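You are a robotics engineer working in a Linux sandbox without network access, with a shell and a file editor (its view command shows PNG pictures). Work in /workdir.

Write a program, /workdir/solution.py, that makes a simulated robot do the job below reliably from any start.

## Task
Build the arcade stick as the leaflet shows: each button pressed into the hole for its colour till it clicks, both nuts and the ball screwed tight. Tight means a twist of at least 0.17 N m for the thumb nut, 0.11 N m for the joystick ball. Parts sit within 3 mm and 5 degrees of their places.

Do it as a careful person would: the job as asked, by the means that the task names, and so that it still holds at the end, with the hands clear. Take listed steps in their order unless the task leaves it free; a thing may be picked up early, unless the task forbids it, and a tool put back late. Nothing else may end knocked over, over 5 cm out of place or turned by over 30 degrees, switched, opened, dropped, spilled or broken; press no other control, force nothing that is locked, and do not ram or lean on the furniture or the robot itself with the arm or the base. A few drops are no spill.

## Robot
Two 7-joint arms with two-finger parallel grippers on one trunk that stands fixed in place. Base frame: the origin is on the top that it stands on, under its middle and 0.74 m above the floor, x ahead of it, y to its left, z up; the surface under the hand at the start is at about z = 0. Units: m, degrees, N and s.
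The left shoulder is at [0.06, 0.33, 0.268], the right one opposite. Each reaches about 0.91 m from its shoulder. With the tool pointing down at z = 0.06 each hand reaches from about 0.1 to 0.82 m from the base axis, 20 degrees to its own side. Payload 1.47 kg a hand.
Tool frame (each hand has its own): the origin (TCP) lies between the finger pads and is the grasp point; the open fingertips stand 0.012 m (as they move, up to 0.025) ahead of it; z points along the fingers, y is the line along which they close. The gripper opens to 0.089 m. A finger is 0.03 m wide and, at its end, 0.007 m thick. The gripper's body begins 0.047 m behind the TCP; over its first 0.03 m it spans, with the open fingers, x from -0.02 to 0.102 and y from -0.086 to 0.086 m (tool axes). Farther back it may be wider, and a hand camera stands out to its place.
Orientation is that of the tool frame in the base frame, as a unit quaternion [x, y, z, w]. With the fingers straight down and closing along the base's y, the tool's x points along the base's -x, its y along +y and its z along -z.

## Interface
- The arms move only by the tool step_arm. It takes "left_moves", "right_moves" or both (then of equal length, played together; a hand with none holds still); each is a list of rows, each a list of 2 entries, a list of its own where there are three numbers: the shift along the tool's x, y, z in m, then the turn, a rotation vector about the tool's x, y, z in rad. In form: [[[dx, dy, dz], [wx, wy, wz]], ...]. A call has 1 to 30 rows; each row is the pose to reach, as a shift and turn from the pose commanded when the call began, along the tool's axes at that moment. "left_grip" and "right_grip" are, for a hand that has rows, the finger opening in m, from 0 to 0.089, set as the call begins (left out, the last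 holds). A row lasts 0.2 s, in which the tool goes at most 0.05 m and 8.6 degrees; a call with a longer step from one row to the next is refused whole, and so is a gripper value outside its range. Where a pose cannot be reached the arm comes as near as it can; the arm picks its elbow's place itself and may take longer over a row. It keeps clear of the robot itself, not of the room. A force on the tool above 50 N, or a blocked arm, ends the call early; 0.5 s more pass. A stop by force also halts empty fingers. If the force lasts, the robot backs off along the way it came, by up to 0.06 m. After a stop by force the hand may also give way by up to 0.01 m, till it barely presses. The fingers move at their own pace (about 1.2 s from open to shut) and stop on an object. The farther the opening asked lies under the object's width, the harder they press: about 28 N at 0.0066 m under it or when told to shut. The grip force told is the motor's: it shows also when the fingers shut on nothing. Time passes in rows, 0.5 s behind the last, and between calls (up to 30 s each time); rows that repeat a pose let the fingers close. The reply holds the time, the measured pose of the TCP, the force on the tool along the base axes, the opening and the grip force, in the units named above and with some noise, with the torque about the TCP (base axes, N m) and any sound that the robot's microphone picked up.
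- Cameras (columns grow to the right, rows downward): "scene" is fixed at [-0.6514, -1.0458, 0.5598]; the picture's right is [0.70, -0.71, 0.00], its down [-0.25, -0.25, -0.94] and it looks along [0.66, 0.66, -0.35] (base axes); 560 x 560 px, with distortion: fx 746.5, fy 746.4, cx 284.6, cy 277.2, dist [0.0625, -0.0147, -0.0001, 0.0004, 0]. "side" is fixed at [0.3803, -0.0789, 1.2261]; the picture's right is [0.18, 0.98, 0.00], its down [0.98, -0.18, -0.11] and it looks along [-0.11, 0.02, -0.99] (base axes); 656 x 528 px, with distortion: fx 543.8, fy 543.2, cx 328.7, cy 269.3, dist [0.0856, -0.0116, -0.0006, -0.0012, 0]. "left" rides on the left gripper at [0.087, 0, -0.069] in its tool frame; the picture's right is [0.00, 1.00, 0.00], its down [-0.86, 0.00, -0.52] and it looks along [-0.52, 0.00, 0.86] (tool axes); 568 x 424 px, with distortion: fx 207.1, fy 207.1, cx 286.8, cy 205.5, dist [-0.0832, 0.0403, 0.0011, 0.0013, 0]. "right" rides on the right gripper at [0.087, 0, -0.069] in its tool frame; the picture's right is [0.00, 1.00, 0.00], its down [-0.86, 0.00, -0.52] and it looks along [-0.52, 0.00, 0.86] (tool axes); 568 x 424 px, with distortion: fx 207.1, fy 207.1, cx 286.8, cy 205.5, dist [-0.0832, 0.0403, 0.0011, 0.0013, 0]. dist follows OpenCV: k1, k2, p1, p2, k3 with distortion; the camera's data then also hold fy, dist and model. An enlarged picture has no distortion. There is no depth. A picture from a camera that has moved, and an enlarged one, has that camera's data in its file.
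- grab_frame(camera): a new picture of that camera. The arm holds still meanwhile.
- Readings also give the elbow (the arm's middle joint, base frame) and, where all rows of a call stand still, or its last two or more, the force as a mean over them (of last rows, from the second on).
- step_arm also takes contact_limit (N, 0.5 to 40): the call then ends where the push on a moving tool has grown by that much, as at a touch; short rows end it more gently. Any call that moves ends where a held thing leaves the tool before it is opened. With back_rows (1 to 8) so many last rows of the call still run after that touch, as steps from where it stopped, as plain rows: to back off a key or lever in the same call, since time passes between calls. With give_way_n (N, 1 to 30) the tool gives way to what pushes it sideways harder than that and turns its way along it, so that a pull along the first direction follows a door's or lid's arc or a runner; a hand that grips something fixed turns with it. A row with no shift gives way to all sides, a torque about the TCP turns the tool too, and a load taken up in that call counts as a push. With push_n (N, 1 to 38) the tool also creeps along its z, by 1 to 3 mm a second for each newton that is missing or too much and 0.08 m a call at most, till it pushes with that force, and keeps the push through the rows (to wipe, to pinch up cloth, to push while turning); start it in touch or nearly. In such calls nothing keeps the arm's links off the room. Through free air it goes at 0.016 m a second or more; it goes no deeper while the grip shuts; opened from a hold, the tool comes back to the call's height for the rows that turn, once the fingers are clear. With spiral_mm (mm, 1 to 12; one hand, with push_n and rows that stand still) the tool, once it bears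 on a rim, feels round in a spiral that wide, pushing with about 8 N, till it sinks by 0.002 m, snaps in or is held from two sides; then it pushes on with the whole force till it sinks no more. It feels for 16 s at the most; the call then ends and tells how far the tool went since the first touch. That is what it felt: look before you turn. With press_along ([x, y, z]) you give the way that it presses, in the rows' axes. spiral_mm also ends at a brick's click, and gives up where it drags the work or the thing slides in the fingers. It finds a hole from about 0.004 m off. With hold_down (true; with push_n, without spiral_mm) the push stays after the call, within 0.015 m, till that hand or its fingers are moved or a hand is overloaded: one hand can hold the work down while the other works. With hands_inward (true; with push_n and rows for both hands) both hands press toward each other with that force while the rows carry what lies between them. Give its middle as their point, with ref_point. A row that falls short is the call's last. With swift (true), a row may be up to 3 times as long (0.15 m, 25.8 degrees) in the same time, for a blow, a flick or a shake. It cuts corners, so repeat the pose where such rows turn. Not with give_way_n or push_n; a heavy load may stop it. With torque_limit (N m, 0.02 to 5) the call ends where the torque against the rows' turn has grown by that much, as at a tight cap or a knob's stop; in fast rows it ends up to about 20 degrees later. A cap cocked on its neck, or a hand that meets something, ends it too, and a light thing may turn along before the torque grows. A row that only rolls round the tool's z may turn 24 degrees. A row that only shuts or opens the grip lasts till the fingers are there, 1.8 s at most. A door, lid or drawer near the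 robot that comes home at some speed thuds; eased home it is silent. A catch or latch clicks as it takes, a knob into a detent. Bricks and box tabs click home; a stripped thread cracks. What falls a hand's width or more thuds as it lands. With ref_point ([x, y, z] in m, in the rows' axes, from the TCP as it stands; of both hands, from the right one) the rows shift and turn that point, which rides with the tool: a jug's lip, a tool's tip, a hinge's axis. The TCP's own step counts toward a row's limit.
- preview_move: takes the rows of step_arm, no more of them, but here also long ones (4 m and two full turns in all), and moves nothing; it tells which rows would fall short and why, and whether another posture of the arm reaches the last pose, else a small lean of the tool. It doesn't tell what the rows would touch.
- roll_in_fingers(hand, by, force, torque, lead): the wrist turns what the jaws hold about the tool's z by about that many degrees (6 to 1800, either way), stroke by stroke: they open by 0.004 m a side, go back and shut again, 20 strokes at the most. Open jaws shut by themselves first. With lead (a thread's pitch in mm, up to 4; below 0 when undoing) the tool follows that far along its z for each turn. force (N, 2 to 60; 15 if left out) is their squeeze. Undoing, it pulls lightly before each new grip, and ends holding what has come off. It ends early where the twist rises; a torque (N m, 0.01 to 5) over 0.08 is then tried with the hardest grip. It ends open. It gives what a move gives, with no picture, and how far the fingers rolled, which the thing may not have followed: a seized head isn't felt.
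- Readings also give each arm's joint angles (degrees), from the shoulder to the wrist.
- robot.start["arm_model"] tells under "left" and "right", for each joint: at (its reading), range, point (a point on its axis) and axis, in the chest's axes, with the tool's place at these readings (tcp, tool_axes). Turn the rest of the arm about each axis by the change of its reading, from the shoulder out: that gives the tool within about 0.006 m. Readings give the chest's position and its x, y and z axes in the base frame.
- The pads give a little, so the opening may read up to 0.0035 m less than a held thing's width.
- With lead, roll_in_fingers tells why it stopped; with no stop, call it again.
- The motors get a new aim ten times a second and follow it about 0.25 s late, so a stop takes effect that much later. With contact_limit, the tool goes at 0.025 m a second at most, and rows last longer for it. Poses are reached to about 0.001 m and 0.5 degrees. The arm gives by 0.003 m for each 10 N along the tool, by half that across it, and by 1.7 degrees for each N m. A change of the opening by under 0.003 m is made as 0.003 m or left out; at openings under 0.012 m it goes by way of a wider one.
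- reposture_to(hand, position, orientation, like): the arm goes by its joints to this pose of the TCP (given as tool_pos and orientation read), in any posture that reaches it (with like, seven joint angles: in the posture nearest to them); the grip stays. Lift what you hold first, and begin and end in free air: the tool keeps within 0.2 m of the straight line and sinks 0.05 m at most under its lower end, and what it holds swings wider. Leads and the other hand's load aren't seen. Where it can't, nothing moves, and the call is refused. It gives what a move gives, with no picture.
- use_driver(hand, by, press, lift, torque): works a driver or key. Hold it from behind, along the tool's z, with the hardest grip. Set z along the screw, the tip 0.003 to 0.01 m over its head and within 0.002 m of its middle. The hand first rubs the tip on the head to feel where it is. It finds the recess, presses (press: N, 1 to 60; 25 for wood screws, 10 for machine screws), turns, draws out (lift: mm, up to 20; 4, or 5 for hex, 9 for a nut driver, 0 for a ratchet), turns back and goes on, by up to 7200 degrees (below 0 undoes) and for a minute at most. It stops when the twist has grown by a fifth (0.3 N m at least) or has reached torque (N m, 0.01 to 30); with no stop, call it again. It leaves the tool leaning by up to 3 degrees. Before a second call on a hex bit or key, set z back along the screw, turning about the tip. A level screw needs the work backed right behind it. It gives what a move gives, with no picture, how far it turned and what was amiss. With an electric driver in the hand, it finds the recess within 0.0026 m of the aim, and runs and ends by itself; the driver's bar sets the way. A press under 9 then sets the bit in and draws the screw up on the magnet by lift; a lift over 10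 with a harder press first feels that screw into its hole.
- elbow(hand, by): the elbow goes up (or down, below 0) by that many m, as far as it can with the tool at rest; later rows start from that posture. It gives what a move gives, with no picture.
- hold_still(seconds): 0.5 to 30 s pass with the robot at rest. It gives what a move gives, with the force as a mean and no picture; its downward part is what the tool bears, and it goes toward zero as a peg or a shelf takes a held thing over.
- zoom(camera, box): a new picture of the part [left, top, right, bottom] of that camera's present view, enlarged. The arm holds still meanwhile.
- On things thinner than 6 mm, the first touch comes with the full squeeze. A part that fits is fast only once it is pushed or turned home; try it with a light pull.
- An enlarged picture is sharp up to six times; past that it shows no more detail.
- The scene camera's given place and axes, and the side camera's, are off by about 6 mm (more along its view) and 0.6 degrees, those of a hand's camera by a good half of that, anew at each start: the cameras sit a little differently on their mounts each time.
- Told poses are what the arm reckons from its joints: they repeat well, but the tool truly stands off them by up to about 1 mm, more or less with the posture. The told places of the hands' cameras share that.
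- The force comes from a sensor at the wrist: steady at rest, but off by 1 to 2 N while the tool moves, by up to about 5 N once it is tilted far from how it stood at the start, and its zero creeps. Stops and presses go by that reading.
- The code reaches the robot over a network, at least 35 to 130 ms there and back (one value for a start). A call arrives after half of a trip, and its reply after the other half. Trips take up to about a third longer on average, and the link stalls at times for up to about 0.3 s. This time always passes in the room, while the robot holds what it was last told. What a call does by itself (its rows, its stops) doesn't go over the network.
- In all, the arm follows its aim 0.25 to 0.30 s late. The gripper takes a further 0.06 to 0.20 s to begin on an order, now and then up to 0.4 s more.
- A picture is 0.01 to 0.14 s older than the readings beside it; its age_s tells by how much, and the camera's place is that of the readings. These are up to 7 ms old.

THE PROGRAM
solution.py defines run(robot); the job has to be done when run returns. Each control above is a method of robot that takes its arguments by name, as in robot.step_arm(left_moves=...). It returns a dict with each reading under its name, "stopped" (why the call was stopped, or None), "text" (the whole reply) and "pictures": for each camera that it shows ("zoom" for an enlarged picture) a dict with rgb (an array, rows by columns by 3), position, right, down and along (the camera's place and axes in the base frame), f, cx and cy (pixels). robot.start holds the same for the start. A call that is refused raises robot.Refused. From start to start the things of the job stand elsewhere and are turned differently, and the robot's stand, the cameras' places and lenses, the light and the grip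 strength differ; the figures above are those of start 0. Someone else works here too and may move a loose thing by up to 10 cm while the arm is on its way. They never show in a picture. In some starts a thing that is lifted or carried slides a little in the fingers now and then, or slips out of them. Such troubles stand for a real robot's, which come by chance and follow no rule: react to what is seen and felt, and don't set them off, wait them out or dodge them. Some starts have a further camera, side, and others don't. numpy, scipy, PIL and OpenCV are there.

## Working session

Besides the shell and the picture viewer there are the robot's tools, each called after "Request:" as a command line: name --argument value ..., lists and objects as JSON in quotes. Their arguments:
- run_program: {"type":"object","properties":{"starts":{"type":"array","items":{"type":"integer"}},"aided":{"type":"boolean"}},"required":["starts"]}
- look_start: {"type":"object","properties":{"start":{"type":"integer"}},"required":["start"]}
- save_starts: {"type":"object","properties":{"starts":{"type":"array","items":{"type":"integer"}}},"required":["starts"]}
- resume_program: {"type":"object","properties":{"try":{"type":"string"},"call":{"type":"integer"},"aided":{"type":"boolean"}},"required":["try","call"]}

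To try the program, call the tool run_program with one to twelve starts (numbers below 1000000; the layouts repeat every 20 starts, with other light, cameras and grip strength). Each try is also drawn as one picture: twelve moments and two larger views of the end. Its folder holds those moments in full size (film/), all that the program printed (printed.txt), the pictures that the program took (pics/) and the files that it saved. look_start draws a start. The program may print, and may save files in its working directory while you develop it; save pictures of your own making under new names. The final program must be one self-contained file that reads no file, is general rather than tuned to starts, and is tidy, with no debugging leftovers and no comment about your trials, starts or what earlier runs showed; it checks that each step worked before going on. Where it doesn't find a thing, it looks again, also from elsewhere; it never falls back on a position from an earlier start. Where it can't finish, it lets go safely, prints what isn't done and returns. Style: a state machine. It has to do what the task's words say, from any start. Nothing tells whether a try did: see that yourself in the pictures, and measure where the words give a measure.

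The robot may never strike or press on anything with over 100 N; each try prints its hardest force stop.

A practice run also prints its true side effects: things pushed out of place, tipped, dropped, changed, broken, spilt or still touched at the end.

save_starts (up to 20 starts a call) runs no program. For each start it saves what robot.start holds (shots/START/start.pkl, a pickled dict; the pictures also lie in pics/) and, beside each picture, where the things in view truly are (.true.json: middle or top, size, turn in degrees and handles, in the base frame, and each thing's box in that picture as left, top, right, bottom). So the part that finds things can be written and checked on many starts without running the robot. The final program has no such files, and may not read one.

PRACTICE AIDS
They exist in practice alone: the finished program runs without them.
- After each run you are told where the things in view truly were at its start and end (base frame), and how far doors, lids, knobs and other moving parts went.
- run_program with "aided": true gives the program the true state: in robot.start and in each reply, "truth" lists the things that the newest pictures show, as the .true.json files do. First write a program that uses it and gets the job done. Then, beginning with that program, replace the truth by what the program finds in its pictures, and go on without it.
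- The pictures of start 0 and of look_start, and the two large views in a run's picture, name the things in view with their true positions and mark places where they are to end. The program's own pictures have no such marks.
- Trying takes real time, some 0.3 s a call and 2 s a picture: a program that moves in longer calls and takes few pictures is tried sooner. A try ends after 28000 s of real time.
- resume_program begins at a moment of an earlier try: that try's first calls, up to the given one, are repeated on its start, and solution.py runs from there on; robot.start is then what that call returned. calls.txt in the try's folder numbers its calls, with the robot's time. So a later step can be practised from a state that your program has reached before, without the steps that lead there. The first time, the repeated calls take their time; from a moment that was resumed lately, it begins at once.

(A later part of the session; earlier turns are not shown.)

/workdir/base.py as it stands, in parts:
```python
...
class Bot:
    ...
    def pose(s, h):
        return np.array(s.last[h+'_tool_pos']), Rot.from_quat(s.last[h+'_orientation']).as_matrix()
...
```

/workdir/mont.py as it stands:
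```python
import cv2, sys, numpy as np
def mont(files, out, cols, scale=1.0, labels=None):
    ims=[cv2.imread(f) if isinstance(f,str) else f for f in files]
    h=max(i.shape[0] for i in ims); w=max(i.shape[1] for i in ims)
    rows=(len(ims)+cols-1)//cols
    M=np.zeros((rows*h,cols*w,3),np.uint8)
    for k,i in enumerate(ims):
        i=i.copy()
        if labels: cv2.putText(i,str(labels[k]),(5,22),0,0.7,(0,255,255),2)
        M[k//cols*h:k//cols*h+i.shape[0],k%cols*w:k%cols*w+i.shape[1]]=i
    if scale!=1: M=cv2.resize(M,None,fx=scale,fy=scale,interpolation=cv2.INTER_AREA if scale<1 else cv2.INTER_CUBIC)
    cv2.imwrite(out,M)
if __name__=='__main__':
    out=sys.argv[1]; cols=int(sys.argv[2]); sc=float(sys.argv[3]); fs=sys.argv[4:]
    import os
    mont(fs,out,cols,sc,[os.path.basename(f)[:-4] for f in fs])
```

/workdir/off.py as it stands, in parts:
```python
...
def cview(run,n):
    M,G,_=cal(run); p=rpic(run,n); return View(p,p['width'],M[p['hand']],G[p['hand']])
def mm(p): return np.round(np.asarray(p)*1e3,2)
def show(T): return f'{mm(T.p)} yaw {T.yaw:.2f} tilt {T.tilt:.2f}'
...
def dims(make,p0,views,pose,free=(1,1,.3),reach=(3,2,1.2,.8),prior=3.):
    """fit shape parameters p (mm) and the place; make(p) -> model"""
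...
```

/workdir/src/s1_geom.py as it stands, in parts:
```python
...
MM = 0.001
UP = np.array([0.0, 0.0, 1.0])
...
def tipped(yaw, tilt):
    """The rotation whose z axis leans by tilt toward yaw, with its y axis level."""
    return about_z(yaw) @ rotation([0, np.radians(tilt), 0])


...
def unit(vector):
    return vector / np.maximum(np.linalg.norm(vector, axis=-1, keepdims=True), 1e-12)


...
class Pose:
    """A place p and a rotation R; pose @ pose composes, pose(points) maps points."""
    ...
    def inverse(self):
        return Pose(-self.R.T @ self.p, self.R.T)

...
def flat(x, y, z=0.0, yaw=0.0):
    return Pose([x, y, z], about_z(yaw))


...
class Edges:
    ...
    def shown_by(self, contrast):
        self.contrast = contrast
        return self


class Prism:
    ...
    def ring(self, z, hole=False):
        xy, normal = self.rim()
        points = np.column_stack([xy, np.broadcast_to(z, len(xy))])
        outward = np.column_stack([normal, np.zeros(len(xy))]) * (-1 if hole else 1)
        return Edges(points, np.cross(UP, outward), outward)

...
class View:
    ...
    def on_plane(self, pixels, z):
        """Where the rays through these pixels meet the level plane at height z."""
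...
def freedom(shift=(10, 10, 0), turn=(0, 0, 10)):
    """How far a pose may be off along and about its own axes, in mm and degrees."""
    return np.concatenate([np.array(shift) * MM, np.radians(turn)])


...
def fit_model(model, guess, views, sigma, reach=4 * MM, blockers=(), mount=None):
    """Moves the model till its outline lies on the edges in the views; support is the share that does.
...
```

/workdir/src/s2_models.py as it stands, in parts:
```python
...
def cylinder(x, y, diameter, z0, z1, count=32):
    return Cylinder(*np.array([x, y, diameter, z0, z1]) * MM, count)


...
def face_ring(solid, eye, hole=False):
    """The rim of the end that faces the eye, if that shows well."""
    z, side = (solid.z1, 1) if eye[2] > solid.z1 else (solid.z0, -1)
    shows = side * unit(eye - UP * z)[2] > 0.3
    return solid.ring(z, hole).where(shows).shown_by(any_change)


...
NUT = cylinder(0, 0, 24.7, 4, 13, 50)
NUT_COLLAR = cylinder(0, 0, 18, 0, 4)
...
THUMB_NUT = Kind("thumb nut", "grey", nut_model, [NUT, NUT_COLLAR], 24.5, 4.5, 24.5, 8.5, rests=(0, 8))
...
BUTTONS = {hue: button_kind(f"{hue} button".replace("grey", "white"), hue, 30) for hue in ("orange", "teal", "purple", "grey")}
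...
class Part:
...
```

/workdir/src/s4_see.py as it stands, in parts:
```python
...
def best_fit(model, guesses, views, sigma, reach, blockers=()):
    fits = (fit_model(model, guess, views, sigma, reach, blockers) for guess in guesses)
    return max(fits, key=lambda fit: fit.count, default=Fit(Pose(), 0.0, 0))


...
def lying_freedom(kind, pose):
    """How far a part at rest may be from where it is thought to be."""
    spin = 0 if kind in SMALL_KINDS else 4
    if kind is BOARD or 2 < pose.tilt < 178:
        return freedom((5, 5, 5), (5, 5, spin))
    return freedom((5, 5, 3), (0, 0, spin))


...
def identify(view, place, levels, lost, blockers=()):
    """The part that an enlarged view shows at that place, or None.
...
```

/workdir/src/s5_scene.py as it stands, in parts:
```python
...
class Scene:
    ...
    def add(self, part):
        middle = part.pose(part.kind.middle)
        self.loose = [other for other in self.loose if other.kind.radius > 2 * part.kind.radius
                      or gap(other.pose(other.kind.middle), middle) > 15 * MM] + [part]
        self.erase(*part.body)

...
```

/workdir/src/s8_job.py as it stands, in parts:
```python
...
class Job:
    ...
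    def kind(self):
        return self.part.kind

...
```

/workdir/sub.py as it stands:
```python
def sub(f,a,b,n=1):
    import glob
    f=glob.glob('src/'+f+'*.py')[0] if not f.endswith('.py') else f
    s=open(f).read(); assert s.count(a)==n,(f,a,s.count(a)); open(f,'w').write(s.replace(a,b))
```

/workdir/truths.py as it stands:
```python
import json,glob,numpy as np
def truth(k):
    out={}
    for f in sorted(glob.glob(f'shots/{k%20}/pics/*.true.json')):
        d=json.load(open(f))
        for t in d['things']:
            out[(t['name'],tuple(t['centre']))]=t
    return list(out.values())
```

```bash
cd /workdir && cat src/s7_pilot.py
```

```text
# ---------------------------------------------------------------- getting about and looking round

HUB_Z = 0.2
LOOKOUT_Z = 0.33
FALLEN_SUPPORT = 0.3  # few edges show of a black part that lies among black ones


class Pilot:
    """Takes one hand at a time from place to place, while the other waits aside."""

    def __init__(self, planner):
        self.planner, self.scene, self.router = planner, planner.scene, Router(planner)

    @staticmethod
    def hub(arm, tool, inner=0.26, outer=0.42):
        """A pose high over the table, near the tool's, where the arm can change its posture."""
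        radii = gap([tool.p, tool([0, 0, -0.2])], arm.base)
        outward = max(inner - radii.min(), min(0.0, outer - radii.max()))
        return tool.shifted(unit((tool.p - arm.base) * [1, 1, 0]) * outward + UP * max(0.0, HUB_Z - tool.p[2]))

    def follow(self, arm, target, height, load):
        """Goes by rows to that height over target, if they also reach down to it; tells whether they do."""
        for path in self.router.routes(arm, target.raised(height), load):
            if arm.can_follow(path + [target]):
                arm.move(*path, speed=0.2 if load is None else 0.125)
                return True
        return False

    def withdraw(self, arm, load=None):
        """Goes to where the arm can change its posture."""
        hub = self.hub(arm, arm.aim)
        if difference(hub, arm.aim)[0] < 15 * MM:
            return
        rise = hub.p[2] - arm.aim.p[2]
        if not any(self.follow(arm, goal, 0.0, load) for goal in (hub, arm.aim.raised(rise))):
            if not self.follow(arm, hub.raised(-rise), 0.0, load):
                arm.raise_elbow()
            arm.glide(self.router.routes(arm, hub, load)[0])
        if arm.aim.p[2] < HUB_Z - 30 * MM:
            raise Trouble(f"the {arm.name} hand does not get clear")

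    def park(self, arm):
        if not arm.parked:
            self.withdraw(arm)
            beside_case = 0.0 if self.scene.case is None else self.scene.case.p[1] + 0.12
            azimuth = -65 if arm.name == "right" else np.degrees(np.arcsin(np.clip(beside_case / 0.38, -0.1, 0.95)))
            arm.reposture(arm.polar(azimuth, 0.38, LOOKOUT_Z))
            arm.parked = True

    def wake(self, arm):
        self.park(self.planner.other(arm))
        arm.parked = False

    def visit(self, arm, lookout, at_once=False):
        """Goes to a pose high over the table; tells whether the arm got there."""
        self.wake(arm)
        if not at_once:
            self.withdraw(arm)
        try:
            arm.reposture(lookout)
        except Trouble:
            return False
        return True

    def travel(self, arm, target, height, stance=USUAL, load=None, opening=None):
        """Goes to that height over target, in a posture that gets down to it."""
        self.wake(arm)
        if load is not None and self.follow(arm, target, height, load):
            return
        self.withdraw(arm, load)
        if opening is not None and abs(opening - arm.width) > 3 * MM:
            arm.grip(opening)
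        usual, posture = self.hub(arm, target), arm.chain.posture(target, stance)
        ways = [(usual, arm.chain.posture(usual, stance))] + [(self.hub(arm, target, inner, 1.0), posture) for inner in (0.17, 0.21)]
        for hub, posture in ways:
            try:
                arm.reposture(hub, posture)
            except Trouble:
                if load is not None and not arm.holds:
                    raise
                continue
            if self.follow(arm, target, height, load):
                return
        raise Trouble(f"the {arm.name} arm finds no way to its place")


class Scout:
    """Finds the parts and the leaflet's colour plan, and enters them in the scene."""

    def __init__(self, pilot):
        self.pilot, self.scene, self.arms = pilot, pilot.scene, pilot.planner.arms
        self.hues = None
        self.lost = None  # the kind that may lie in any way, and on the case too
        self.dismissed = []

    def lookouts(self, arm, radius=0.36, turn=0, lean=22):
        """A fan of poses that overlooks the arm's share of the table."""
        side = 1 if arm.name == "left" else -1
        poses = [arm.polar(side * azimuth, radius, LOOKOUT_Z, turn, lean) for azimuth in range(-75, 101, 25)]
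        return [pose for pose in poses if abs(pose.p[1] - self.scene.case.p[1]) < 0.6]

    def arm_for(self, place):
        return min(self.arms, key=lambda arm: gap(arm.base, place) + 0.1 * arm.parked)

    def lookouts_over(self, place, arm):
        """Poses that look down on place from three sides."""
        azimuth, radius, _ = arm.bearing(Pose(place))
        z = 0.25 if self.lost is PANEL else HUB_Z
        return [arm.polar(azimuth, np.clip(radius, 0.26, 0.52), z, turn) for turn in (0, 120, -120)]

    def look(self, arm):
        view = arm.look()
        self.scene.carve(view)
        self.notice_plates(arm, view)
        for corners in leaflet_plans(view) if self.hues is None else []:
            self.hues = self.hues or read_plan(arm.zoom(corners, 8 * MM))
        self.notice_blobs(arm, view, Grid(view.pose.p - 0.42, view.pose.p + 0.42, 2 * MM), 0)
        if self.scene.covered and self.lost in SMALL_KINDS and self.scene.lacks(self.lost):
            self.notice_blobs(arm, view, Grid(self.scene.case.p - 0.18, self.scene.case.p + 0.18, 2 * MM), PANEL_Z)

    def notice_plates(self, arm, view):
        for kind, usual, others in ((PANEL, 28, (4, 50, 70)), (BOARD, 8, (20, 45))):
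            if self.scene.lacks(kind):
                fit = find_plate(kind, view, [usual], False)
                if kind is self.lost and fit.support < 0.85:
                    fit = find_plate(kind, view, [usual, *others], True)
                if fit.support > 0.6:
                    zoom = arm.zoom(fit.pose(kind.skin), 8 * MM)
                    fit = best_fit(kind.model, either_way(fit.pose), [zoom], lying_freedom(kind, fit.pose), 3 * MM)
                    self.scene.add(Part(kind, fit.pose))

    def notice_blobs(self, arm, view, grid, level):
        """Looks closer at what may be a missing part, and at what has turned up on the bare table."""
        scene = self.scene
        known = scene.bodies() + [(scene.case, [CASE])] * (level == 0)
        for hue, place, area in blobs(view, grid, level * MM, known):
            kinds = [kind for kind in SMALL_KINDS if kind.hue == hue or hue == "grey" and kind is self.lost]  # glare whitens it
            kinds = [JOYSTICK] if hue == "grey" and area > 2000 else kinds
            kinds = [kind for kind in kinds if number_of(kind, scene.seated) < KIT[kind]]
            if level:
                levels = {kind: (PANEL_Z, PANEL_Z - 21) for kind in kinds if kind is self.lost and scene.over_case(place)}
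            else:
                wanted = any(scene.lacks(kind) for kind in kinds) or scene.grid.read(scene.heights, place) == 0
                levels = {kind: kind.rests for kind in kinds if wanted and not scene.over_case(place)}
            if levels and self.is_new(place) and not self.examine(arm, place, levels, 65 if area > 2000 else 40):
                self.dismissed.append(place)

    def is_new(self, place):
        known = any(gap(part.pose(part.kind.middle), place) < min(part.kind.radius, 35 * MM) + 3 * MM for part in self.scene.loose)
        in_reach = place[0] > -0.08 and min(gap(place, arm.base) for arm in self.arms) < 0.72
        return in_reach and not known and sum(gap(place, other) < 15 * MM for other in self.dismissed) < 3

    def examine(self, arm, place, levels, margin):
        """Enters the part that an enlarged view shows at that place; tells whether there is one."""
        on_case = self.scene.over_case(place)
        blockers = [body for body in self.scene.assembly() if body[1] in (CASE_HULL, PANEL.hull) and on_case]
        lost = self.lost if self.lost in levels and self.scene.lacks(self.lost) else None
        part = identify(arm.zoom(place, margin * MM), place, levels, lost, blockers)
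        if part is None or self.scene.is_seated(part):
            return False
        self.scene.add(part)
        return True

    def search_round(self, seat, near):
        """Looks for a lost part round the place where it was last, also where it makes no patch of its own."""
        arm, kind, views = self.arm_for(near), seat.kind, []
        middle, z = seat.pose(kind.middle), seat.pose.p[2] / MM
        for lookout in self.lookouts_over(near, arm):
            if self.scene.lacks(kind) and self.pilot.visit(arm, lookout):
                self.look(arm)
                if self.scene.lacks(kind) and kind is JOYSTICK:
                    views.append(arm.zoom(np.append(near[:2], 30 * MM), 75 * MM))
                if self.scene.lacks(kind) and kind in SMALL_KINDS and gap(middle, near) < 50 * MM:
                    self.examine(arm, middle, {kind: (z, z + 4) + (z + 24.5,) * (kind is DUST_WASHER)}, 45)
        if self.scene.lacks(kind) and views:
            fit = find_fallen(kind, views, near, [(self.scene.case, CASE_HULL)])
            if fit.support > FALLEN_SUPPORT and fit.count > 30 * len(views):
                self.scene.add(Part(kind, fit.pose))

    def search(self, found, near):
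        """Looks from more and more places, first at what lies round near, till found() holds."""
        for radius, turn, lean in ((0.36, 0, 22), (0.30, 0, 0), (0.40, 90, 0), (0.40, -90, 0), (0.42, 180, 15)):
            self.dismissed = []
            for arm in sorted(self.arms, key=lambda arm: gap(arm.base, near)):
                for lookout in sorted(self.lookouts(arm, radius, turn, lean), key=lambda pose: gap(pose.p, near)):
                    if self.pilot.visit(arm, lookout):
                        self.look(arm)
                    if found():
                        return True
            self.scene.forget_surplus()
        return False

    def find_bore(self, ball):
        """Sets the ball's pose by its bore; tells whether that shows from any side."""
        arm = self.arm_for(ball.pose.p)
        for lookout in self.lookouts_over(ball.pose.p, arm):
            if self.pilot.visit(arm, lookout):
                view = arm.zoom(ball.skin, 10 * MM)
                upright = Pose(ball.pose(BALL_CENTRE) - BALL_CENTRE)
                ball.pose = fit_model(ball_model, upright, [view], freedom((5, 5, 2), (0, 0, 0)), 6 * MM).pose
                pose = ball_attitude(view, ball.pose)
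                if pose is not None:
                    ball.pose = pose
                    return True
        return False
```

```bash
cd /workdir && cat > t22.py <<'E'
from off import *
run='067_start190'
def make(p):
    d,h,b=p
    N=cylinder(0,0,24.7,h,13,50); C=cylinder(0,0,d,0,h); B=cylinder(0,0,b,0,13,16)
    def model(eye):
        return [N.ring(N.z0).shown_by(any_change), C.ring(0).shown_by(any_change), B.ring(0,True).shown_by(any_change)]
    return model
for ns,pos in (((694,699,702,705),(185.4,78,59)),((606,608),(408.9,220.9,8.4))):
    views=[cview(run,n) for n in ns]
    for v in views:
        P=Pose(np.array(pos)*MM+UP*4*MM,tipped(0,180))
        P=fit_model(make((14,4,6.6)),P,[v],freedom((3,3,3),(0,0,0))).pose
        print(dims(make,(14,4,6.6),[v],P,reach=(1.2,.8,.6))[::2],show(P))
E
python3 t22.py; sed -n '/^def crossings/,/^def fit_model/p' src/s1_geom.py
```

```text
(array([14.06,  4.01,  6.64]), np.float64(0.03188987546730522)) [185.12  78.28  62.59] yaw 180.00 tilt 180.00
(array([14.05,  3.95,  6.64]), np.float64(0.041792097291453674)) [184.98  78.09  62.62] yaw 180.00 tilt 180.00
(array([14.06,  3.89,  6.63]), np.float64(0.03908268611909821)) [185.67  77.1   62.83] yaw 180.00 tilt 180.00
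(array([14.06,  3.88,  6.64]), np.float64(0.05323288234533657)) [186.45  78.31  62.78] yaw 180.00 tilt 180.00
(array([14.09,  4.02,  6.66]), np.float64(0.051880452255551116)) [408.9  220.93  12.1 ] yaw 180.00 tilt 180.00
(array([14.12,  4.04,  6.67]), np.float64(0.044444213336710864)) [408.86 220.64  12.57] yaw 180.00 tilt 180.00
def crossings(view, pose, edges):
    """For each outline point: its pixel, the directions along and out of the outline there, and the pixels in a metre."""
    points = pose(edges.points)
    pixels = view.project(points)
    along = unit(view.project(points + edges.tangents @ pose.R.T * 1e-4) - pixels)
    normals = along[:, ::-1] * [1, -1]
    out = np.sum((view.project(points + edges.outward @ pose.R.T * 1e-4) - pixels) * normals, axis=1)
    return pixels, along, normals * np.where(out < 0, -1, 1)[:, None], view.focal[0] / view.pose.inverse()(points)[:, 2]


def match_edges(view, pose, groups, reach, blockers=()):
    """Looks across each outline point, up to reach metres either way, for the edge in the picture."""
    parts, first = [], 0
    for edges in groups:
        points = pose(edges.points)
        keep = view.sees(points) & ~behind(points, view.pose.p, blockers) & edges.valid
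        index = np.flatnonzero(keep)
        first += len(points)
        if not len(index):
            continue
        pixels, along, normals, scale = (column[index] for column in crossings(view, pose, edges))
        half = int(np.clip(reach * np.median(scale), 2, 80))
        steps = np.arange(-half - 4, half + 5.0)
        line = pixels[:, None] + steps[None, :, None] * normals[:, None]
        profile = sum(view.colours(line + along[:, None] * shift) for shift in (-2, -1, 0, 1, 2)) / 5
        level = edges.contrast(profile)
        drop = (level[:, 2:-6] + level[:, 3:-5] - level[:, 5:-3] - level[:, 6:-2]) / 2
        if drop.ndim == 3:
            drop = np.linalg.norm(drop, axis=-1)
        best = np.argmax(drop * np.exp(-0.5 * (steps[4:-4] / (half + 1)) ** 2), axis=1)
        rows = np.arange(len(best))[:, None]
        around = profile[rows, best[:, None] + np.arange(1, 8)]
        change = around[:, :2].mean(axis=1) - around[:, -2:].mean(axis=1)
        slope = np.maximum(np.einsum("nkc,nc->nk", around[:, :-1] - around[:, 1:], change), 0)
        slope = np.maximum(slope - 0.25 * slope.max(axis=1, keepdims=True), 0) + 1e-6
        offset = steps[4:-4][best] + slope @ np.arange(-2.5, 3) / slope.sum(axis=1)
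        found = drop[rows[:, 0], best] > 1.0
        parts.append((edges.points[index], pixels + offset[:, None] * normals, normals, scale, found,
                      index + first - len(edges.points)))
    if not parts:
        return Match(view, np.zeros((0, 3)), np.zeros((0, 2)), np.zeros((0, 2)), np.zeros(0), np.zeros(0, bool),
                     np.zeros(0, int))
    return Match(view, *(np.concatenate(column) for column in zip(*parts)))


def solve(errors, start, sigma, noise):
    """Robust Gauss-Newton for the parameters whose sigma, the prior's width round zero, is not 0."""
    x, free = np.array(start, float), np.flatnonzero(sigma)
    for _ in range(4):
        e = errors(x)
        jacobian = np.column_stack([(errors(x + np.eye(len(x))[i] * 1e-5) - e) / 1e-5 for i in free])
        weight = 1 / (1 + (e / noise) ** 2) ** 1.5 / noise ** 2
        prior = 1 / sigma[free] ** 2
        normal = jacobian.T @ (jacobian * weight[:, None]) + np.diag(prior)
        x[free] -= np.linalg.solve(normal, jacobian.T @ (weight * e) + prior * x[free])
    return x


def freedom(shift=(10, 10, 0), turn=(0, 0, 10)):
    """How far a pose may be off along and about its own axes, in mm and degrees."""
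    return np.concatenate([np.array(shift) * MM, np.radians(turn)])


@dataclass
class Fit:
    pose: Pose
    support: float
    count: int
    mount: np.ndarray = None


def fit_model(model, guess, views, sigma, reach=4 * MM, blockers=(), mount=None):
```

```bash
cd /workdir && cat src/s6_plan.py src/s5_scene.py
```

```text
# ---------------------------------------------------------------- which arm takes a part how, and by which way

PANEL_HOLE_PAIRS = [((-15, 5), (61, -20)), ((-15, 5), (23, -20)), ((-15, 5), (-15, -35)), ((-15, -35), (23, 20))]
LEANS = (0, -15, -30, 25, 60)  # from the camera nearly on the table to the gripper's back nearly on it
BY_THE_SHAFT = (9, 57)  # girth and waist, for a joystick that has fallen
RELAY_COST = 3.0
THREAD_STROKE = 160
COLUMN_BERTH = 80 * MM  # the robot keeps its hand this far from the axis of the arm's base


@dataclass
class Grasp:
    """The tool's pose in the part's frame; the fingers' opening round the part, on it, and as ordered for the grip."""
    tool: Pose
    opening: float
    width: float
    cost: float = 0.0
    can_seat: bool = True
    stance: Stance = USUAL  # it can't be changed with the part in the hand
    shut: float = 0.0


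@dataclass
class Move:
    arm: Arm
    grasp: Grasp
    start: Pose
    goal: Pose
    cost: float
    seats: bool = True


def pinch(frame, width, cost=0.0, can_seat=True):
    """The grasp that has the middle between the fingertips at frame."""
    return Grasp(frame @ Pose([0, 0, -fingertips(width)]), width + 20 * MM, width, cost, can_seat)


def panel_grasps(pose):
    """The leaning fingers dip a corner each into two holes."""
    depth = min(10.5 * MM, pose.p[2] + 2 * MM)
    for pair in PANEL_HOLE_PAIRS:
        for a, b in (np.array(pair) * MM, np.array(pair[::-1]) * MM):
            span = gap(a, b)
            tool = tool_at([*(a + b) / 2, -depth], heading(b - a) + 90, 45) @ Pose([15 * MM, 0, -fingertips(span - 30 * MM)])
            for swing in (0, 30, -30, 60, -60):
                cost = 0.05 / span + abs(swing) / 60
                yield Grasp(tool, span - 9 * MM, span - 27 * MM, cost, True, elbow_up(swing), span - 37 * MM)


def leaning_grasps(part, yaw, girth, waist):
    """The fingers take the part at its waist with their lower corner, which stays off what the part rests on."""
    kind = part.kind
    tilt = part.pose.tilt if kind is not BOARD and part.pose.tilt > 2 else 0
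    support = part.pose(UP * CARD.z1)[2] if kind is BOARD else part.skin[:, 2].min()
    depth = part.pose(UP * waist * MM)[2] - support - 1.5 * MM
    from_tip = np.clip(0.45 * depth, 3.5 * MM, 7 * MM)
    for lean, side in itertools.product(LEANS, (1, -1) if 0 < tilt < 178 else (1,)):
        sine, cosine = abs(np.sin(np.radians(lean))), np.cos(np.radians(lean))
        from_edge = min(15 * MM, (depth - from_tip * cosine) / max(sine, 1e-6))
        if from_edge > 3 * MM and (lean or tilt):
            frame = tool_at(UP * waist * MM, yaw, lean - side * tilt) @ Pose([np.sign(lean) * (15 * MM - from_edge), 0, from_tip])
            yield pinch(frame, girth * MM, 0.5 + abs(lean) / 100, False)


def grasps(part):
    kind = part.kind
    if kind is PANEL:
        yield from panel_grasps(part.pose)
        return
    for yaw in (0, 180) if kind is BOARD else (0,):
        yield pinch(tool_at(UP * kind.tips * MM, yaw), kind.width * MM)
        yield from leaning_grasps(part, yaw, kind.girth, kind.waist)
    if kind is JOYSTICK and part.pose.tilt > 2:
        yield from leaning_grasps(part, 0, *BY_THE_SHAFT)
    for yaw in (90, 270) if kind is BOARD else ():
        yield pinch(tool_at(UP * kind.tips * MM, yaw), 2 * BLOCK.half[0], 0.5)
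    if kind in SMALL_KINDS and 60 < part.pose.tilt < 120:
        length = kind.skin[:, 2].max()
        for side, aside in itertools.product((1, -1), (0, 10, -10)):  # off its middle, the fingers keep clear of a wall
            by_its_ends = Pose([5 * MM, aside * MM, length / 2], np.array([[0, side, 0], [0, 0, side], [1, 0, 0]]).T)
            yield pinch(by_its_ends, length, 1.0 + abs(aside) / 5, False)


def release_opening(kind, grasp):
    """Just wide enough to let go."""
    return grasp.opening - 3 * MM if kind is PANEL else grasp.width + (12 if kind in (BOARD, JOYSTICK) else 7) * MM


def on_thread(part, seat):
    return part.kind in TIGHT and gap(part.pose.p, seat.p) < 5 * MM and part.pose.tilt < 10


def ramp(value, scale):
    return np.maximum(0.0, value / scale) ** 2


class Planner:
    """Chooses the arm, the grasp and the place to bring a part to."""

    def __init__(self, arms, scene):
        self.arms, self.scene = arms, scene
        self.failed = []

    def other(self, arm):
        return next(other for other in self.arms if other is not arm)

    def distance_cost(self, arm, point):
        radius, apart = gap(point, arm.base), gap(point, self.other(arm).base)
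        return (ramp(0.22 - radius, 0.05) + ramp(0.125 - radius, 0.004) + ramp(radius - 0.55, 0.06)
                + ramp(0.26 - apart, 0.035) + ramp(0.21 - apart, 0.012))

    def strain(self, arm, tool, stance, screws):
        """How awkward a pose is for an arm; one that screws needs room to turn to the right."""
        cost, turn = self.distance_cost(arm, tool([0, 0, -0.2])), arm.bearing(tool)[2]
        over = stance == TURNED_OVER
        q = None if cost > 12 or over and (tool.tilt < 165 or not -140 < turn < 25) else arm.chain.posture(tool, stance)
        if q is None and stance == USUAL and not screws and tool.tilt > 175 and gap(tool.p, arm.base) < 0.22:
            q, cost = arm.chain.posture(tool, elbow_up(60)), cost + 2 * RELAY_COST  # folded up tight, the arm swings its elbow out
        if q is None:
            return np.inf
        if screws:
            cost += ((turn - (15 if over else THREAD_STROKE / 2)) / 20) ** 2
        tried = [difference(tool, pose) for who, pose in self.failed if who is arm]
        return (cost + (1.5 if over else ramp(abs(q[4]) - 70, 60)) + (q[6] / 150) ** 4
                + sum(10.0 for distance, angle in tried if distance < 25 * MM and angle < 20))

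    def best_pose(self, arm, grasp, poses, bodies, slack=0.5 * MM, screws=False):
        """The cost and the best of these poses of a part. Only the fingers may reach below the table, by a few times slack."""
        tools = [pose @ grasp.tool for pose in poses]
        skin = gripper_skin(grasp.opening)
        points = np.array([tool(skin) for tool in tools])
        costs = ramp(-points[..., 2].min(axis=1), slack)
        body = points[:, skin[:, 2] < -40 * MM]
        costs[(costs > 6) | (body[..., 2].min(axis=1) < 4 * MM)] = np.inf
        costs += 6 * np.any(body[..., 2] < self.scene.grid.read(self.scene.bounds(), body), axis=1)
        known, unknown = self.scene.clearance(points[costs < np.inf], bodies)
        costs[costs < np.inf] += 4 * np.exp(-known / (3 * MM)) + 4 * np.exp(-unknown / (12 * MM))
        costs += ramp(np.array([abs(tool.R[2, 1]) for tool in tools]) - 0.2, 0.15)
        costs += ramp(COLUMN_BERTH - gap(points, arm.base).min(axis=1), 5 * MM)
        best = (np.inf, poses[0])
        for k in np.argsort(costs):
            if costs[k] < best[0]:
                best = min(best, (costs[k] + self.strain(arm, tools[k], grasp.stance, screws), poses[k]), key=lambda entry: entry[0])
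        return best

    def moves(self, arm, part, goals, seats):
        """The ways of bringing a part to one of the goals in one grip."""
        kind, bodies = part.kind, self.scene.bodies(but=part)
        choices = [grasp for grasp in grasps(part) if grasp.can_seat or not seats]
        if kind is not PANEL and min(gap(part.pose.p, arm.base), gap(goals[0].p, arm.base)) < 0.23:
            choices += [replace(grasp, stance=TURNED_OVER) for grasp in choices]
        for grasp in choices:
            first, start = self.best_pose(arm, grasp, kind.same_poses(part.pose), bodies)
            if first < np.inf:
                slim = replace(grasp, opening=release_opening(kind, grasp))
                second, end = self.best_pose(arm, slim, goals, bodies, 5 * MM, seats and kind in TIGHT)
                if second < np.inf and (kind is not PANEL or self.same_posture(arm, grasp, start, end)):
                    yield Move(arm, grasp, start, end, first + second + grasp.cost, seats)

    @staticmethod
    def same_posture(arm, grasp, start, end):
        """Whether the wrist needn't turn over between the two."""
        a, b = (arm.chain.posture(pose @ grasp.tool, grasp.stance) for pose in (start, end))
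        return abs(a[2] - b[2]) < 20 and abs(a[4] - b[4]) < 130 and abs(a[6] - b[6]) < 170

    def rest_for(self, part, arm, then):
        """A free place where arm can put the part down and then can take it up; a toppled part needs more room."""
        places, room = self.scene.free_places(part.kind.radius + 20 * MM, part)
        toppled = part.pose.tilt > 45
        costs = (self.distance_cost(arm, places) + self.distance_cost(then, places) + gap(places, part.pose.p)
                 + gap(places, self.scene.case.p) + ramp(0.05 + 0.04 * toppled - room, 0.03)
                 + toppled * ramp(0.36 - gap(places, arm.base), 0.05))
        return flat(*places[np.argmin(costs)], self.scene.case.yaw) if len(places) else None

    def rest_near(self, part, arm, grasp):
        """A free place and turn for putting down a part that is in the hand."""
        rest = self.rest_for(part, arm, arm)
        cost, pose = (np.inf, None) if rest is None else self.best_pose(
            arm, grasp, part.kind.same_poses(rest), self.scene.bodies(), 5 * MM)
        return pose if cost < np.inf else part.pose

    def relays(self, part, seat):
        """Moves that put the part down again: within better reach, upright, or on its side on the way to that."""
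        kind = part.kind
        then = min(self.arms, key=lambda arm: self.distance_cost(arm, seat.p))
        for arm in self.arms:
            rest = self.rest_for(part, arm, then)
            if rest is None:
                continue
            moved = Part(kind, rest)
            onward = min((move.cost for move in self.moves(then, moved, kind.same_poses(seat), True)), default=np.inf)
            is_hard_to_retake = kind is DUST_WASHER
            choices = [(RELAY_COST * (4 if is_hard_to_retake else 1), kind.same_poses(rest))]
            if part.pose.tilt > 45:
                across = heading(rest.p - arm.base) + np.array([90, -90])
                choices.append((5 * RELAY_COST, [kind.resting(rest.p, yaw, 90) @ flat(0, 0, 0, spin)
                                                 for yaw in across for spin in (0, 180)]))
            for extra, goals in choices:
                for move in self.moves(arm, part, goals, False):
                    yield replace(move, cost=move.cost + extra + onward)

    def plan(self, part, goal, seats=True):
        """The best next move for a part on its way to a goal."""
        options = [move for arm in self.arms for move in self.moves(arm, part, part.kind.same_poses(goal), seats)]
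        awkward = min((move.cost for move in options), default=np.inf) > RELAY_COST
        if awkward and part.kind is not PANEL and not on_thread(part, goal):
            options += self.relays(part, goal)
        return min((move for move in options if move.cost < np.inf), key=lambda move: move.cost, default=None)


class Router:
    """Finds ways for the hand. They are made of knots: azimuth and radius round the arm's base, and share of the turn."""

    def __init__(self, planner):
        self.planner, self.scene, self.grid = planner, planner.scene, planner.scene.grid

    def routes(self, arm, end, load=None):
        """Lists of poses from the arm's aim to end, the best first. load is a held part and the tool's pose in its frame.

        A held part stays low and off holes and other parts, so that it comes to no harm if it falls. A large one
        has more room under it, as it can sag a long way in the fingers."""
        part, grip = load or (None, None)
        skin, tops = gripper_skin(arm.width), self.scene.tops(but=part)
        ways = [self.ring_way(arm, end, 0.0, 1.0), self.ring_way(arm, end, 0.26, 0.40)]
        if part is None:
            tops = np.maximum(tops, max((other.skin[:, 2].max() for other in self.scene.loose), default=0.0)) + 7 * MM
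        else:
            skin = np.concatenate([skin, grip.inverse()(part.kind.skin)])
            ways += [self.safe_way(arm, end, part.kind.radius, tops)] * (part.kind is not PANEL)
        margin = (5 if part is None or part.kind in SMALL_KINDS else 14) * MM
        tops = cv2.dilate(np.where(tops > 0.3, 0.07, tops), disc(3)) + margin
        paths = [self.lifted(self.sweep(arm, arm.aim, end, knots), skin, tops, part is None) + [end] for knots in ways]
        peaks = [max(pose.p[2] for pose in path) for path in paths]
        return paths[2:] + (paths[:2] if peaks[0] < peaks[1] + 30 * MM else paths[1::-1])

    @staticmethod
    def ring_way(arm, end, inner, outer):
        """In or out to a ring between these radii, round it, and on to end."""
        (azimuth0, radius0, _), (azimuth1, radius1, _) = arm.bearing(arm.aim), arm.bearing(end)
        ring0, ring1 = np.clip([radius0, radius1], inner, outer)
        return np.array([[azimuth0, radius0, 0], [azimuth0, ring0, 0], [azimuth1, ring1, 1], [azimuth1, radius1, 1]])

    def safe_way(self, arm, end, radius, tops):
        """The way along which a part of that radius would fall least far."""
        cover = disc((max(radius, 22 * MM) + 20 * MM) / self.grid.step)
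        needed = np.maximum(cv2.dilate(tops, cover), cv2.dilate(tops, disc(0.13 / self.grid.step)) - 0.08)
        fall = needed - cv2.erode(tops, cover)
        cost = 1 + fall / (6 * MM) + 5 * np.minimum(self.planner.distance_cost(arm, self.grid.xy), 100)
        places = uniform_filter1d(self.grid.cheapest_way(cost, arm.aim.p, end.p), 5, axis=0, mode="nearest")
        places = np.vstack([arm.aim.p[:2], places[4:-3:4], end.p[:2]]) - arm.base[:2]
        return np.column_stack([heading(places.T), gap(places, [0, 0]), np.linspace(0, 1, len(places))])

    def sweep(self, arm, start, end, knots):
        """Poses at short steps along the knots.

        A tool that changes its lean points down on the way; one that keeps leaning far turns the short way."""
        leans = [Pose(R=about_z(-tool_yaw(pose)) @ pose.R) for pose in (start, end)]
        if difference(*leans)[1] > 20:
            first, last = (tool_at(pose.p, tool_yaw(pose)) for pose in (start, end))
            return ([between(start, first, k / 6) for k in range(6)] + self.sweep(arm, first, last, knots)
                    + [between(last, end, k / 6) for k in range(1, 7)])
        (azimuth0, _, turn0), (azimuth1, _, turn1) = arm.bearing(start), arm.bearing(end)
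        if start.R[2, 2] > -0.8:
            turn1 = turn0 + azimuth0 - azimuth1 + wrap(tool_yaw(end) - tool_yaw(start))
        turning = abs(turn1 - turn0) + difference(*leans)[1]
        poses = [start]
        for a, b in zip(knots, knots[1:]):
            swing, stretch, share = np.abs(b - a)
            count = int(np.ceil(max(np.hypot(np.radians(swing) * max(a[1], b[1]), stretch) / 0.024, (swing + share * turning) / 8)))
            for azimuth, radius, share in np.linspace(a, b, count + 1)[1:]:
                place = arm.polar(azimuth, radius, start.p[2] + (end.p[2] - start.p[2]) * share).p
                poses.append(Pose(place, about_z(azimuth + 180 + turn0 + (turn1 - turn0) * share) @ between(*leans, share).R))
        return poses

    def lifted(self, poses, skin, tops, no_lower):
        """The poses, each at the height at which these points of the hand clear the tops."""
        points = np.array([pose(skin) for pose in poses])
        heights = np.array([pose.p[2] for pose in poses])
        needed = maximum_filter1d(heights + (self.grid.read(tops, points) - points[..., 2]).max(axis=1), 3)
        needed = np.maximum(needed, heights) if no_lower else needed
        return [pose.raised(height - pose.p[2]) for pose, height in zip(poses, needed)]


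# ---------------------------------------------------------------- what stands where

LEVELS = np.array([0, 10, 20, 30, 40, 50, 65, 80, 100, 125, 150, 200]) * MM
STAND_Z = 30 * MM  # the wooden stands of the parts are lower than this
ARM_BASE = [cylinder(0, 0, 130, 0, 15), cylinder(0, 0, 100, 0, 350), box(-75, 0, 70, 70, 0, 70)]
POLE = [cylinder(0, 0, 110, 0, 15), box(-30, 0, 130, 60, 0, 70), cylinder(0, 0, 40, 0, 900)]
CASE_HULL = ([box(0, 0, 280, 160, 0, FLOOR_Z)] + POSTS + [cylinder(*at, 6, RIM_Z, STUD_Z) for at in STUDS_AT]
             + [box(137 * side, 0, 6, 160, 0, RIM_Z) for side in (1, -1)]
             + [box(0, 77 * side, 280, 6, 0, RIM_Z) for side in (1, -1)]
             + [POCKET] + [cylinder(x, 28, 5, FLOOR_Z, 20.5) for x in (-22, 102)])


class Scene:
    """The case, the loose and the seated parts, and bounds on the height of everything else."""

    def __init__(self, bases):
        self.grid = Grid((-0.25, -1.1), (0.95, 1.1), 4 * MM)
        self.heights = np.full(self.grid.xy.shape[:2], LEVELS[-1])  # of what isn't wood
        self.votes = np.zeros(self.heights.shape)  # above 0 where the wood is the table's, not a stand's
        self.room = None
        self.robot = [(Pose(base), ARM_BASE) for base in bases] + [(Pose(), POLE)]
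        for body in self.robot:
            self.erase(*body)
        self.case = None
        self.loose = []
        self.seated = []

    @property
    def covered(self):
        return any(part.kind is PANEL for part in self.seated)

    def lacks(self, kind):
        return number_of(kind, self.loose + self.seated) < KIT[kind]

    def forget_surplus(self):
        """Where there seem to be more of a kind than the kit holds, one was mistaken; so all are to be found anew."""
        self.loose = [part for part in self.loose if number_of(part.kind, self.loose + self.seated) <= KIT[part.kind]]

    def over_case(self, point):
        return CASE.covers(self.case.inverse()(point))

    def is_seated(self, part):
        """Whether what was taken for that part is a button or a nut in its seat."""
        middle = self.case.inverse()(part.pose(part.kind.middle))
        return any(gap(other.pose.p, middle) < 10 * MM for other in self.seated if other.kind not in LAID_IN)

    def carve(self, view):
        """Nothing is higher than a ray that reaches the wood. The stands' wood is redder than the table's."""
        pixels = np.stack(np.meshgrid(*(np.arange(0, size, 4) + 1.5 for size in view.size)), axis=-1)
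        clear = cv2.resize(np.uint8(view.sees(view.on_plane(pixels, 0))), view.size, interpolation=cv2.INTER_NEAREST)
        wood = cv2.erode(np.uint8(wood_mask(view.rgb)) & cv2.erode(clear, disc(4)), disc(1))
        vote = wood * np.clip((chroma(cv2.GaussianBlur(view.rgb, (0, 0), 1.5))[..., 1] - 0.007) / 0.005, -1, 1)
        for z in LEVELS[::-1]:
            pixels = np.float32(view.project(self.grid.points(z)))
            free = cv2.remap(wood, pixels, None, cv2.INTER_NEAREST) > 0
            self.heights[free] = np.minimum(self.heights[free], z)
        self.votes += cv2.remap(vote, pixels, None, cv2.INTER_NEAREST)
        self.room = None

    def erase(self, pose, solids):
        """A known body takes the place of the heights round it."""
        points = pose(np.concatenate([solid.skin() for solid in solids]))
        self.grid.paint(self.heights, points, 0, 20 * MM)
        if points[:, 2].min() < 4 * MM and solids is not BOARD.hull:
            self.grid.paint(self.votes, points, 10, 14 * MM)
        self.room = None

    def add(self, part):
        middle = part.pose(part.kind.middle)
        self.loose = [other for other in self.loose if other.kind.radius > 2 * part.kind.radius
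                      or gap(other.pose(other.kind.middle), middle) > 15 * MM] + [part]
        self.erase(*part.body)

    def assembly(self):
        """The bodies of the case and of the parts in their seats."""
        if self.case is None:
            return []
        return [(self.case, CASE_HULL)] + [(self.case @ part.pose, part.kind.hull) for part in self.seated]

    def bodies(self, but=None):
        closed = [(self.case, [CASE])] if self.covered else []
        return self.robot + self.assembly() + closed + [part.body for part in self.loose if part is not but]

    def clearance(self, points, bodies):
        """How far each set of points, along the last but one axis, is from the bodies and from unknown things."""
        if self.room is None:
            self.room = np.dstack([cv2.distanceTransform(np.uint8(self.heights < z), cv2.DIST_L2, 3)
                                   for z in LEVELS[1:]]) * self.grid.step
        unknown = np.maximum(self.grid.read(self.room, points), points[..., 2:] - LEVELS[1:]).min(axis=-1)
        known = np.full(unknown.shape, 0.1)
        for pose, solids in bodies:
            near = gap(points, pose.p) < 0.22
            local = pose.inverse()(points[near])
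            for solid in solids:
                known[near] = np.minimum(known[near], solid.distance(local))
        return known.min(axis=-1), unknown.min(axis=-1)

    def bounds(self):
        """How high the stands and unknown things may be on each cell."""
        return cv2.morphologyEx(np.maximum(self.heights, STAND_Z * (self.votes <= 0)), cv2.MORPH_OPEN, np.ones((3, 3)))

    def tops(self, but=None):
        """The height of what stands on each cell; an empty hole in the panel counts as a deep pit."""
        tops = np.zeros(self.heights.shape)
        skins = [pose(solid.skin()) for pose, solids in self.bodies(but) for solid in solids]
        for points in sorted(skins, key=lambda points: points[:, 2].max()):
            self.grid.paint(tops, points, points[:, 2].max())
        tops = np.maximum(tops, self.bounds())
        for at in [START_AT] + BUTTONS_AT if self.covered else []:
            if self.grid.read(tops, self.case(np.array([*at, 0]) * MM)) < (PANEL_Z + 4) * MM:
                self.grid.paint(tops, self.case(HOLES[at].skin()), -0.05)
        return tops

    def free_places(self, radius, but):
        """Places on the bare table with that much room round them, and how much more they have."""
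        room = cv2.distanceTransform(np.uint8(self.tops(but) == 0), cv2.DIST_L2, 3)[::5, ::5] * self.grid.step - radius
        return self.grid.points()[::5, ::5][room > 0], room[room > 0]
```

```bash
cd /workdir && cat > e5.py <<'E'
from sub import sub
sub('s2','NUT_COLLAR = cylinder(0, 0, 18, 0, 4)','NUT_COLLAR = cylinder(0, 0, 14, 0, 4)')
sub('s4','''def likeliest(model''','''def right_end_up(kind, pose, view):
    """Both ends of a nut show the same rim: its pose is turned end for end if the collar shows on what seemed its top."""
    if kind is not THUMB_NUT or unit(pose.inverse()(view.pose.p))[2] < 0.6:
        return pose
    turned = pose @ Pose(UP * (NUT.z0 + NUT.z1), tipped(0, 180))
    collar = fit_model(lambda eye: [face_ring(NUT_COLLAR, eye)], turned, [view], freedom((1, 1, 0), (0, 0, 0)), 1.2 * MM)
    return turned if collar.support > 0.4 and collar.count > 10 else pose


def likeliest(model''')
sub('s4','''                    best, best_score = Part(kind, fit.pose), fit.support * weight
''','''                    best, best_score = Part(kind, right_end_up(kind, fit.pose, view)), fit.support * weight
''')
sub('s8','''        fit = best_fit(kind.model, guesses, views, lying_freedom(kind, part.pose), 6 * MM, blockers)
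''','''        fit = best_fit(kind.model, guesses, views, lying_freedom(kind, part.pose), 6 * MM, blockers)
        fit.pose = right_end_up(kind, fit.pose, views[0])
''')
E
python3 e5.py; cat > t23.py <<'E'
from off import *
import sys
res=[]
for d in sorted(glob.glob('runs/06[47]_start*')):
    run=d[5:]; last=None; seen=set()
    for line in open(d+'/log.txt'):
        m=re.match(r'#(\d+) zoom',line)
        if m: last=int(m[1])
        m=re.match(r'>>  (fit locate|add) thumb nut \[(.*?)\] yaw (\S+) tilt (\S+)',line)
        if m and last not in seen and float(m[4])<1:
            seen.add(last)
            try: v=cview(run,last)
            except Exception as e: continue
            P=flat(*np.array(m[2].split(),float)*MM,float(m[3]))
            P=fit_model(nut_model,P,[v],freedom((2,2,2),(0,0,0)),1*MM).pose
            T=P @ Pose(UP * (NUT.z0 + NUT.z1), tipped(0, 180))
            c=fit_model(lambda eye: [face_ring(NUT_COLLAR, eye)], T, [v], freedom((1, 1, 0), (0, 0, 0)), 1.2 * MM)
            res.append(c.support)
            if c.support>0: print(run,last,m[1],round(c.support,2),c.count)
print(len(res))
run='067_start190'
for n,place in ((235,(345,2,15)),(349,(345,2,15)),(370,(345,2,15)),(599,(408,220,15)),(598,(408,220,15))):
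    v=cview(run,n); place=v.on_plane(np.array(v.size)/2,15*MM)
    p=identify(v,place,{THUMB_NUT:(0,8),BUTTONS['grey']:(0,)},THUMB_NUT)
    print(n,mm(place),p and (p.kind.name,show(p.pose)))
E
python3 t23.py
```

```text
064_start180 308 fit locate 0.12 4
064_start182 42 add 0.12 4
064_start182 47 add 0.06 2
064_start184 68 add 0.12 4
064_start185 40 add 0.09 3
064_start186 45 add 0.09 3
064_start187 420 fit locate 0.06 2
064_start187 555 fit locate 0.06 2
067_start188 38 add 0.12 4
067_start188 327 fit locate 0.28 9
067_start190 220 fit locate 0.12 4
067_start190 245 fit locate 0.12 4
067_start190 600 add 0.47 15
067_start190 606 fit locate 0.44 14
067_start190 608 fit locate 0.44 14
067_start190 712 add 0.56 18
067_start190 722 fit locate 0.56 18
067_start190 724 fit locate 0.66 21
067_start190 756 add 0.53 17
067_start190 763 fit locate 0.53 17
067_start190 765 fit locate 0.75 24
067_start190 797 add 0.56 18
067_start190 805 fit locate 0.53 17
067_start190 807 fit locate 0.78 25
067_start190 839 add 0.53 17
067_start190 847 fit locate 0.56 18
067_start190 849 fit locate 0.78 25
067_start190 881 add 0.56 18
067_start190 889 fit locate 0.56 18
067_start190 891 fit locate 0.66 21
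067_start190 923 add 0.56 18
067_start190 932 fit locate 0.53 17
067_start190 934 fit locate 0.88 28
067_start190 966 add 0.56 18
067_start190 975 fit locate 0.56 18
067_start190 977 fit locate 0.88 28
067_start191 221 add 0.31 10
067_start191 320 fit locate 0.28 9
067_start191 322 fit locate 0.31 10
067_start192 46 add 0.12 4
067_start193 46 add 0.12 4
067_start193 211 fit locate 0.12 4
067_start194 304 fit locate 0.12 4
067_start195 43 add 0.25 8
067_start195 213 fit locate 0.12 4
168
235 [345.78  -0.48  15.  ] ('thumb nut', '[340.92   1.17  15.94] yaw -29.89 tilt 152.71')
349 [346.13   1.86  15.  ] ('thumb nut', '[341.72  -0.05  16.  ] yaw -0.00 tilt 152.85')
370 [345.83  -0.37  15.  ] ('thumb nut', '[333.64   6.26   6.18] yaw -30.01 tilt 56.97')
599 [ 132.61 -117.61   15.  ] None
598 [336.7  244.98  15.  ] ('thumb nut', '[339.26 246.26   8.21] yaw 165.65 tilt 78.14')
```

```bash
cd /workdir && python3 mont.py my/a.png 3 0.8 runs/067_start188/p0327.jpg runs/067_start191/p0221.jpg runs/067_start191/p0322.jpg runs/067_start195/p0043.jpg runs/067_start190/p0370.jpg runs/067_start190/p0598.jpg runs/067_start190/p0600.jpg runs/067_start190/p0608.jpg runs/067_start190/p0360.jpg; sed -n 1037,1050p runs/067_start190/log.txt | cut -c1-200
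```

```text
== SET_DOWN after #591 
#592 929s step l lim=4 p 408.8,231.4,29.4 q 18,6,-12,149,56,34,47 F -1,0,0 w 24.2/28 stopped in row 1 (left hand): TOUCH
#593 931s step l grip=0.0312 p 409.2,230.2,29.4 q 19,6,-12,149,56,34,47 F -0,0,-0 w 31.2/0 
#594 932s step l  p 408.6,231.1,73.9 q 18,-3,-13,151,44,38,58 F -1,0,-0 w 31.2/0 
== SEARCH after #594 
#595 prev l
#596 934s step l  p 408.8,231.2,200.1 q 13,-20,-11,145,27,57,77 F -0,0,-0 w 31.2/0 
#597 936s repo l  p 409.3,220.3,199.3 q 18,-18,-1,140,-0,58,0 F 0,-0,-0 w 31.2/0 
#598 grab l
#599 zoom l
#600 zoom l
>>  add thumb nut [408.2 219.4  -3.7] yaw 0.0 tilt 0.0
== CHOOSE after #600 
== APPROACH after #600 thumb nut left cost 1.4 seats True stance 0/0 from [408.2 219.4  -3.7] yaw 60.0 tilt 0.0 to [186.3  77.6  50.8] yaw -165.2 tilt 0.0
```

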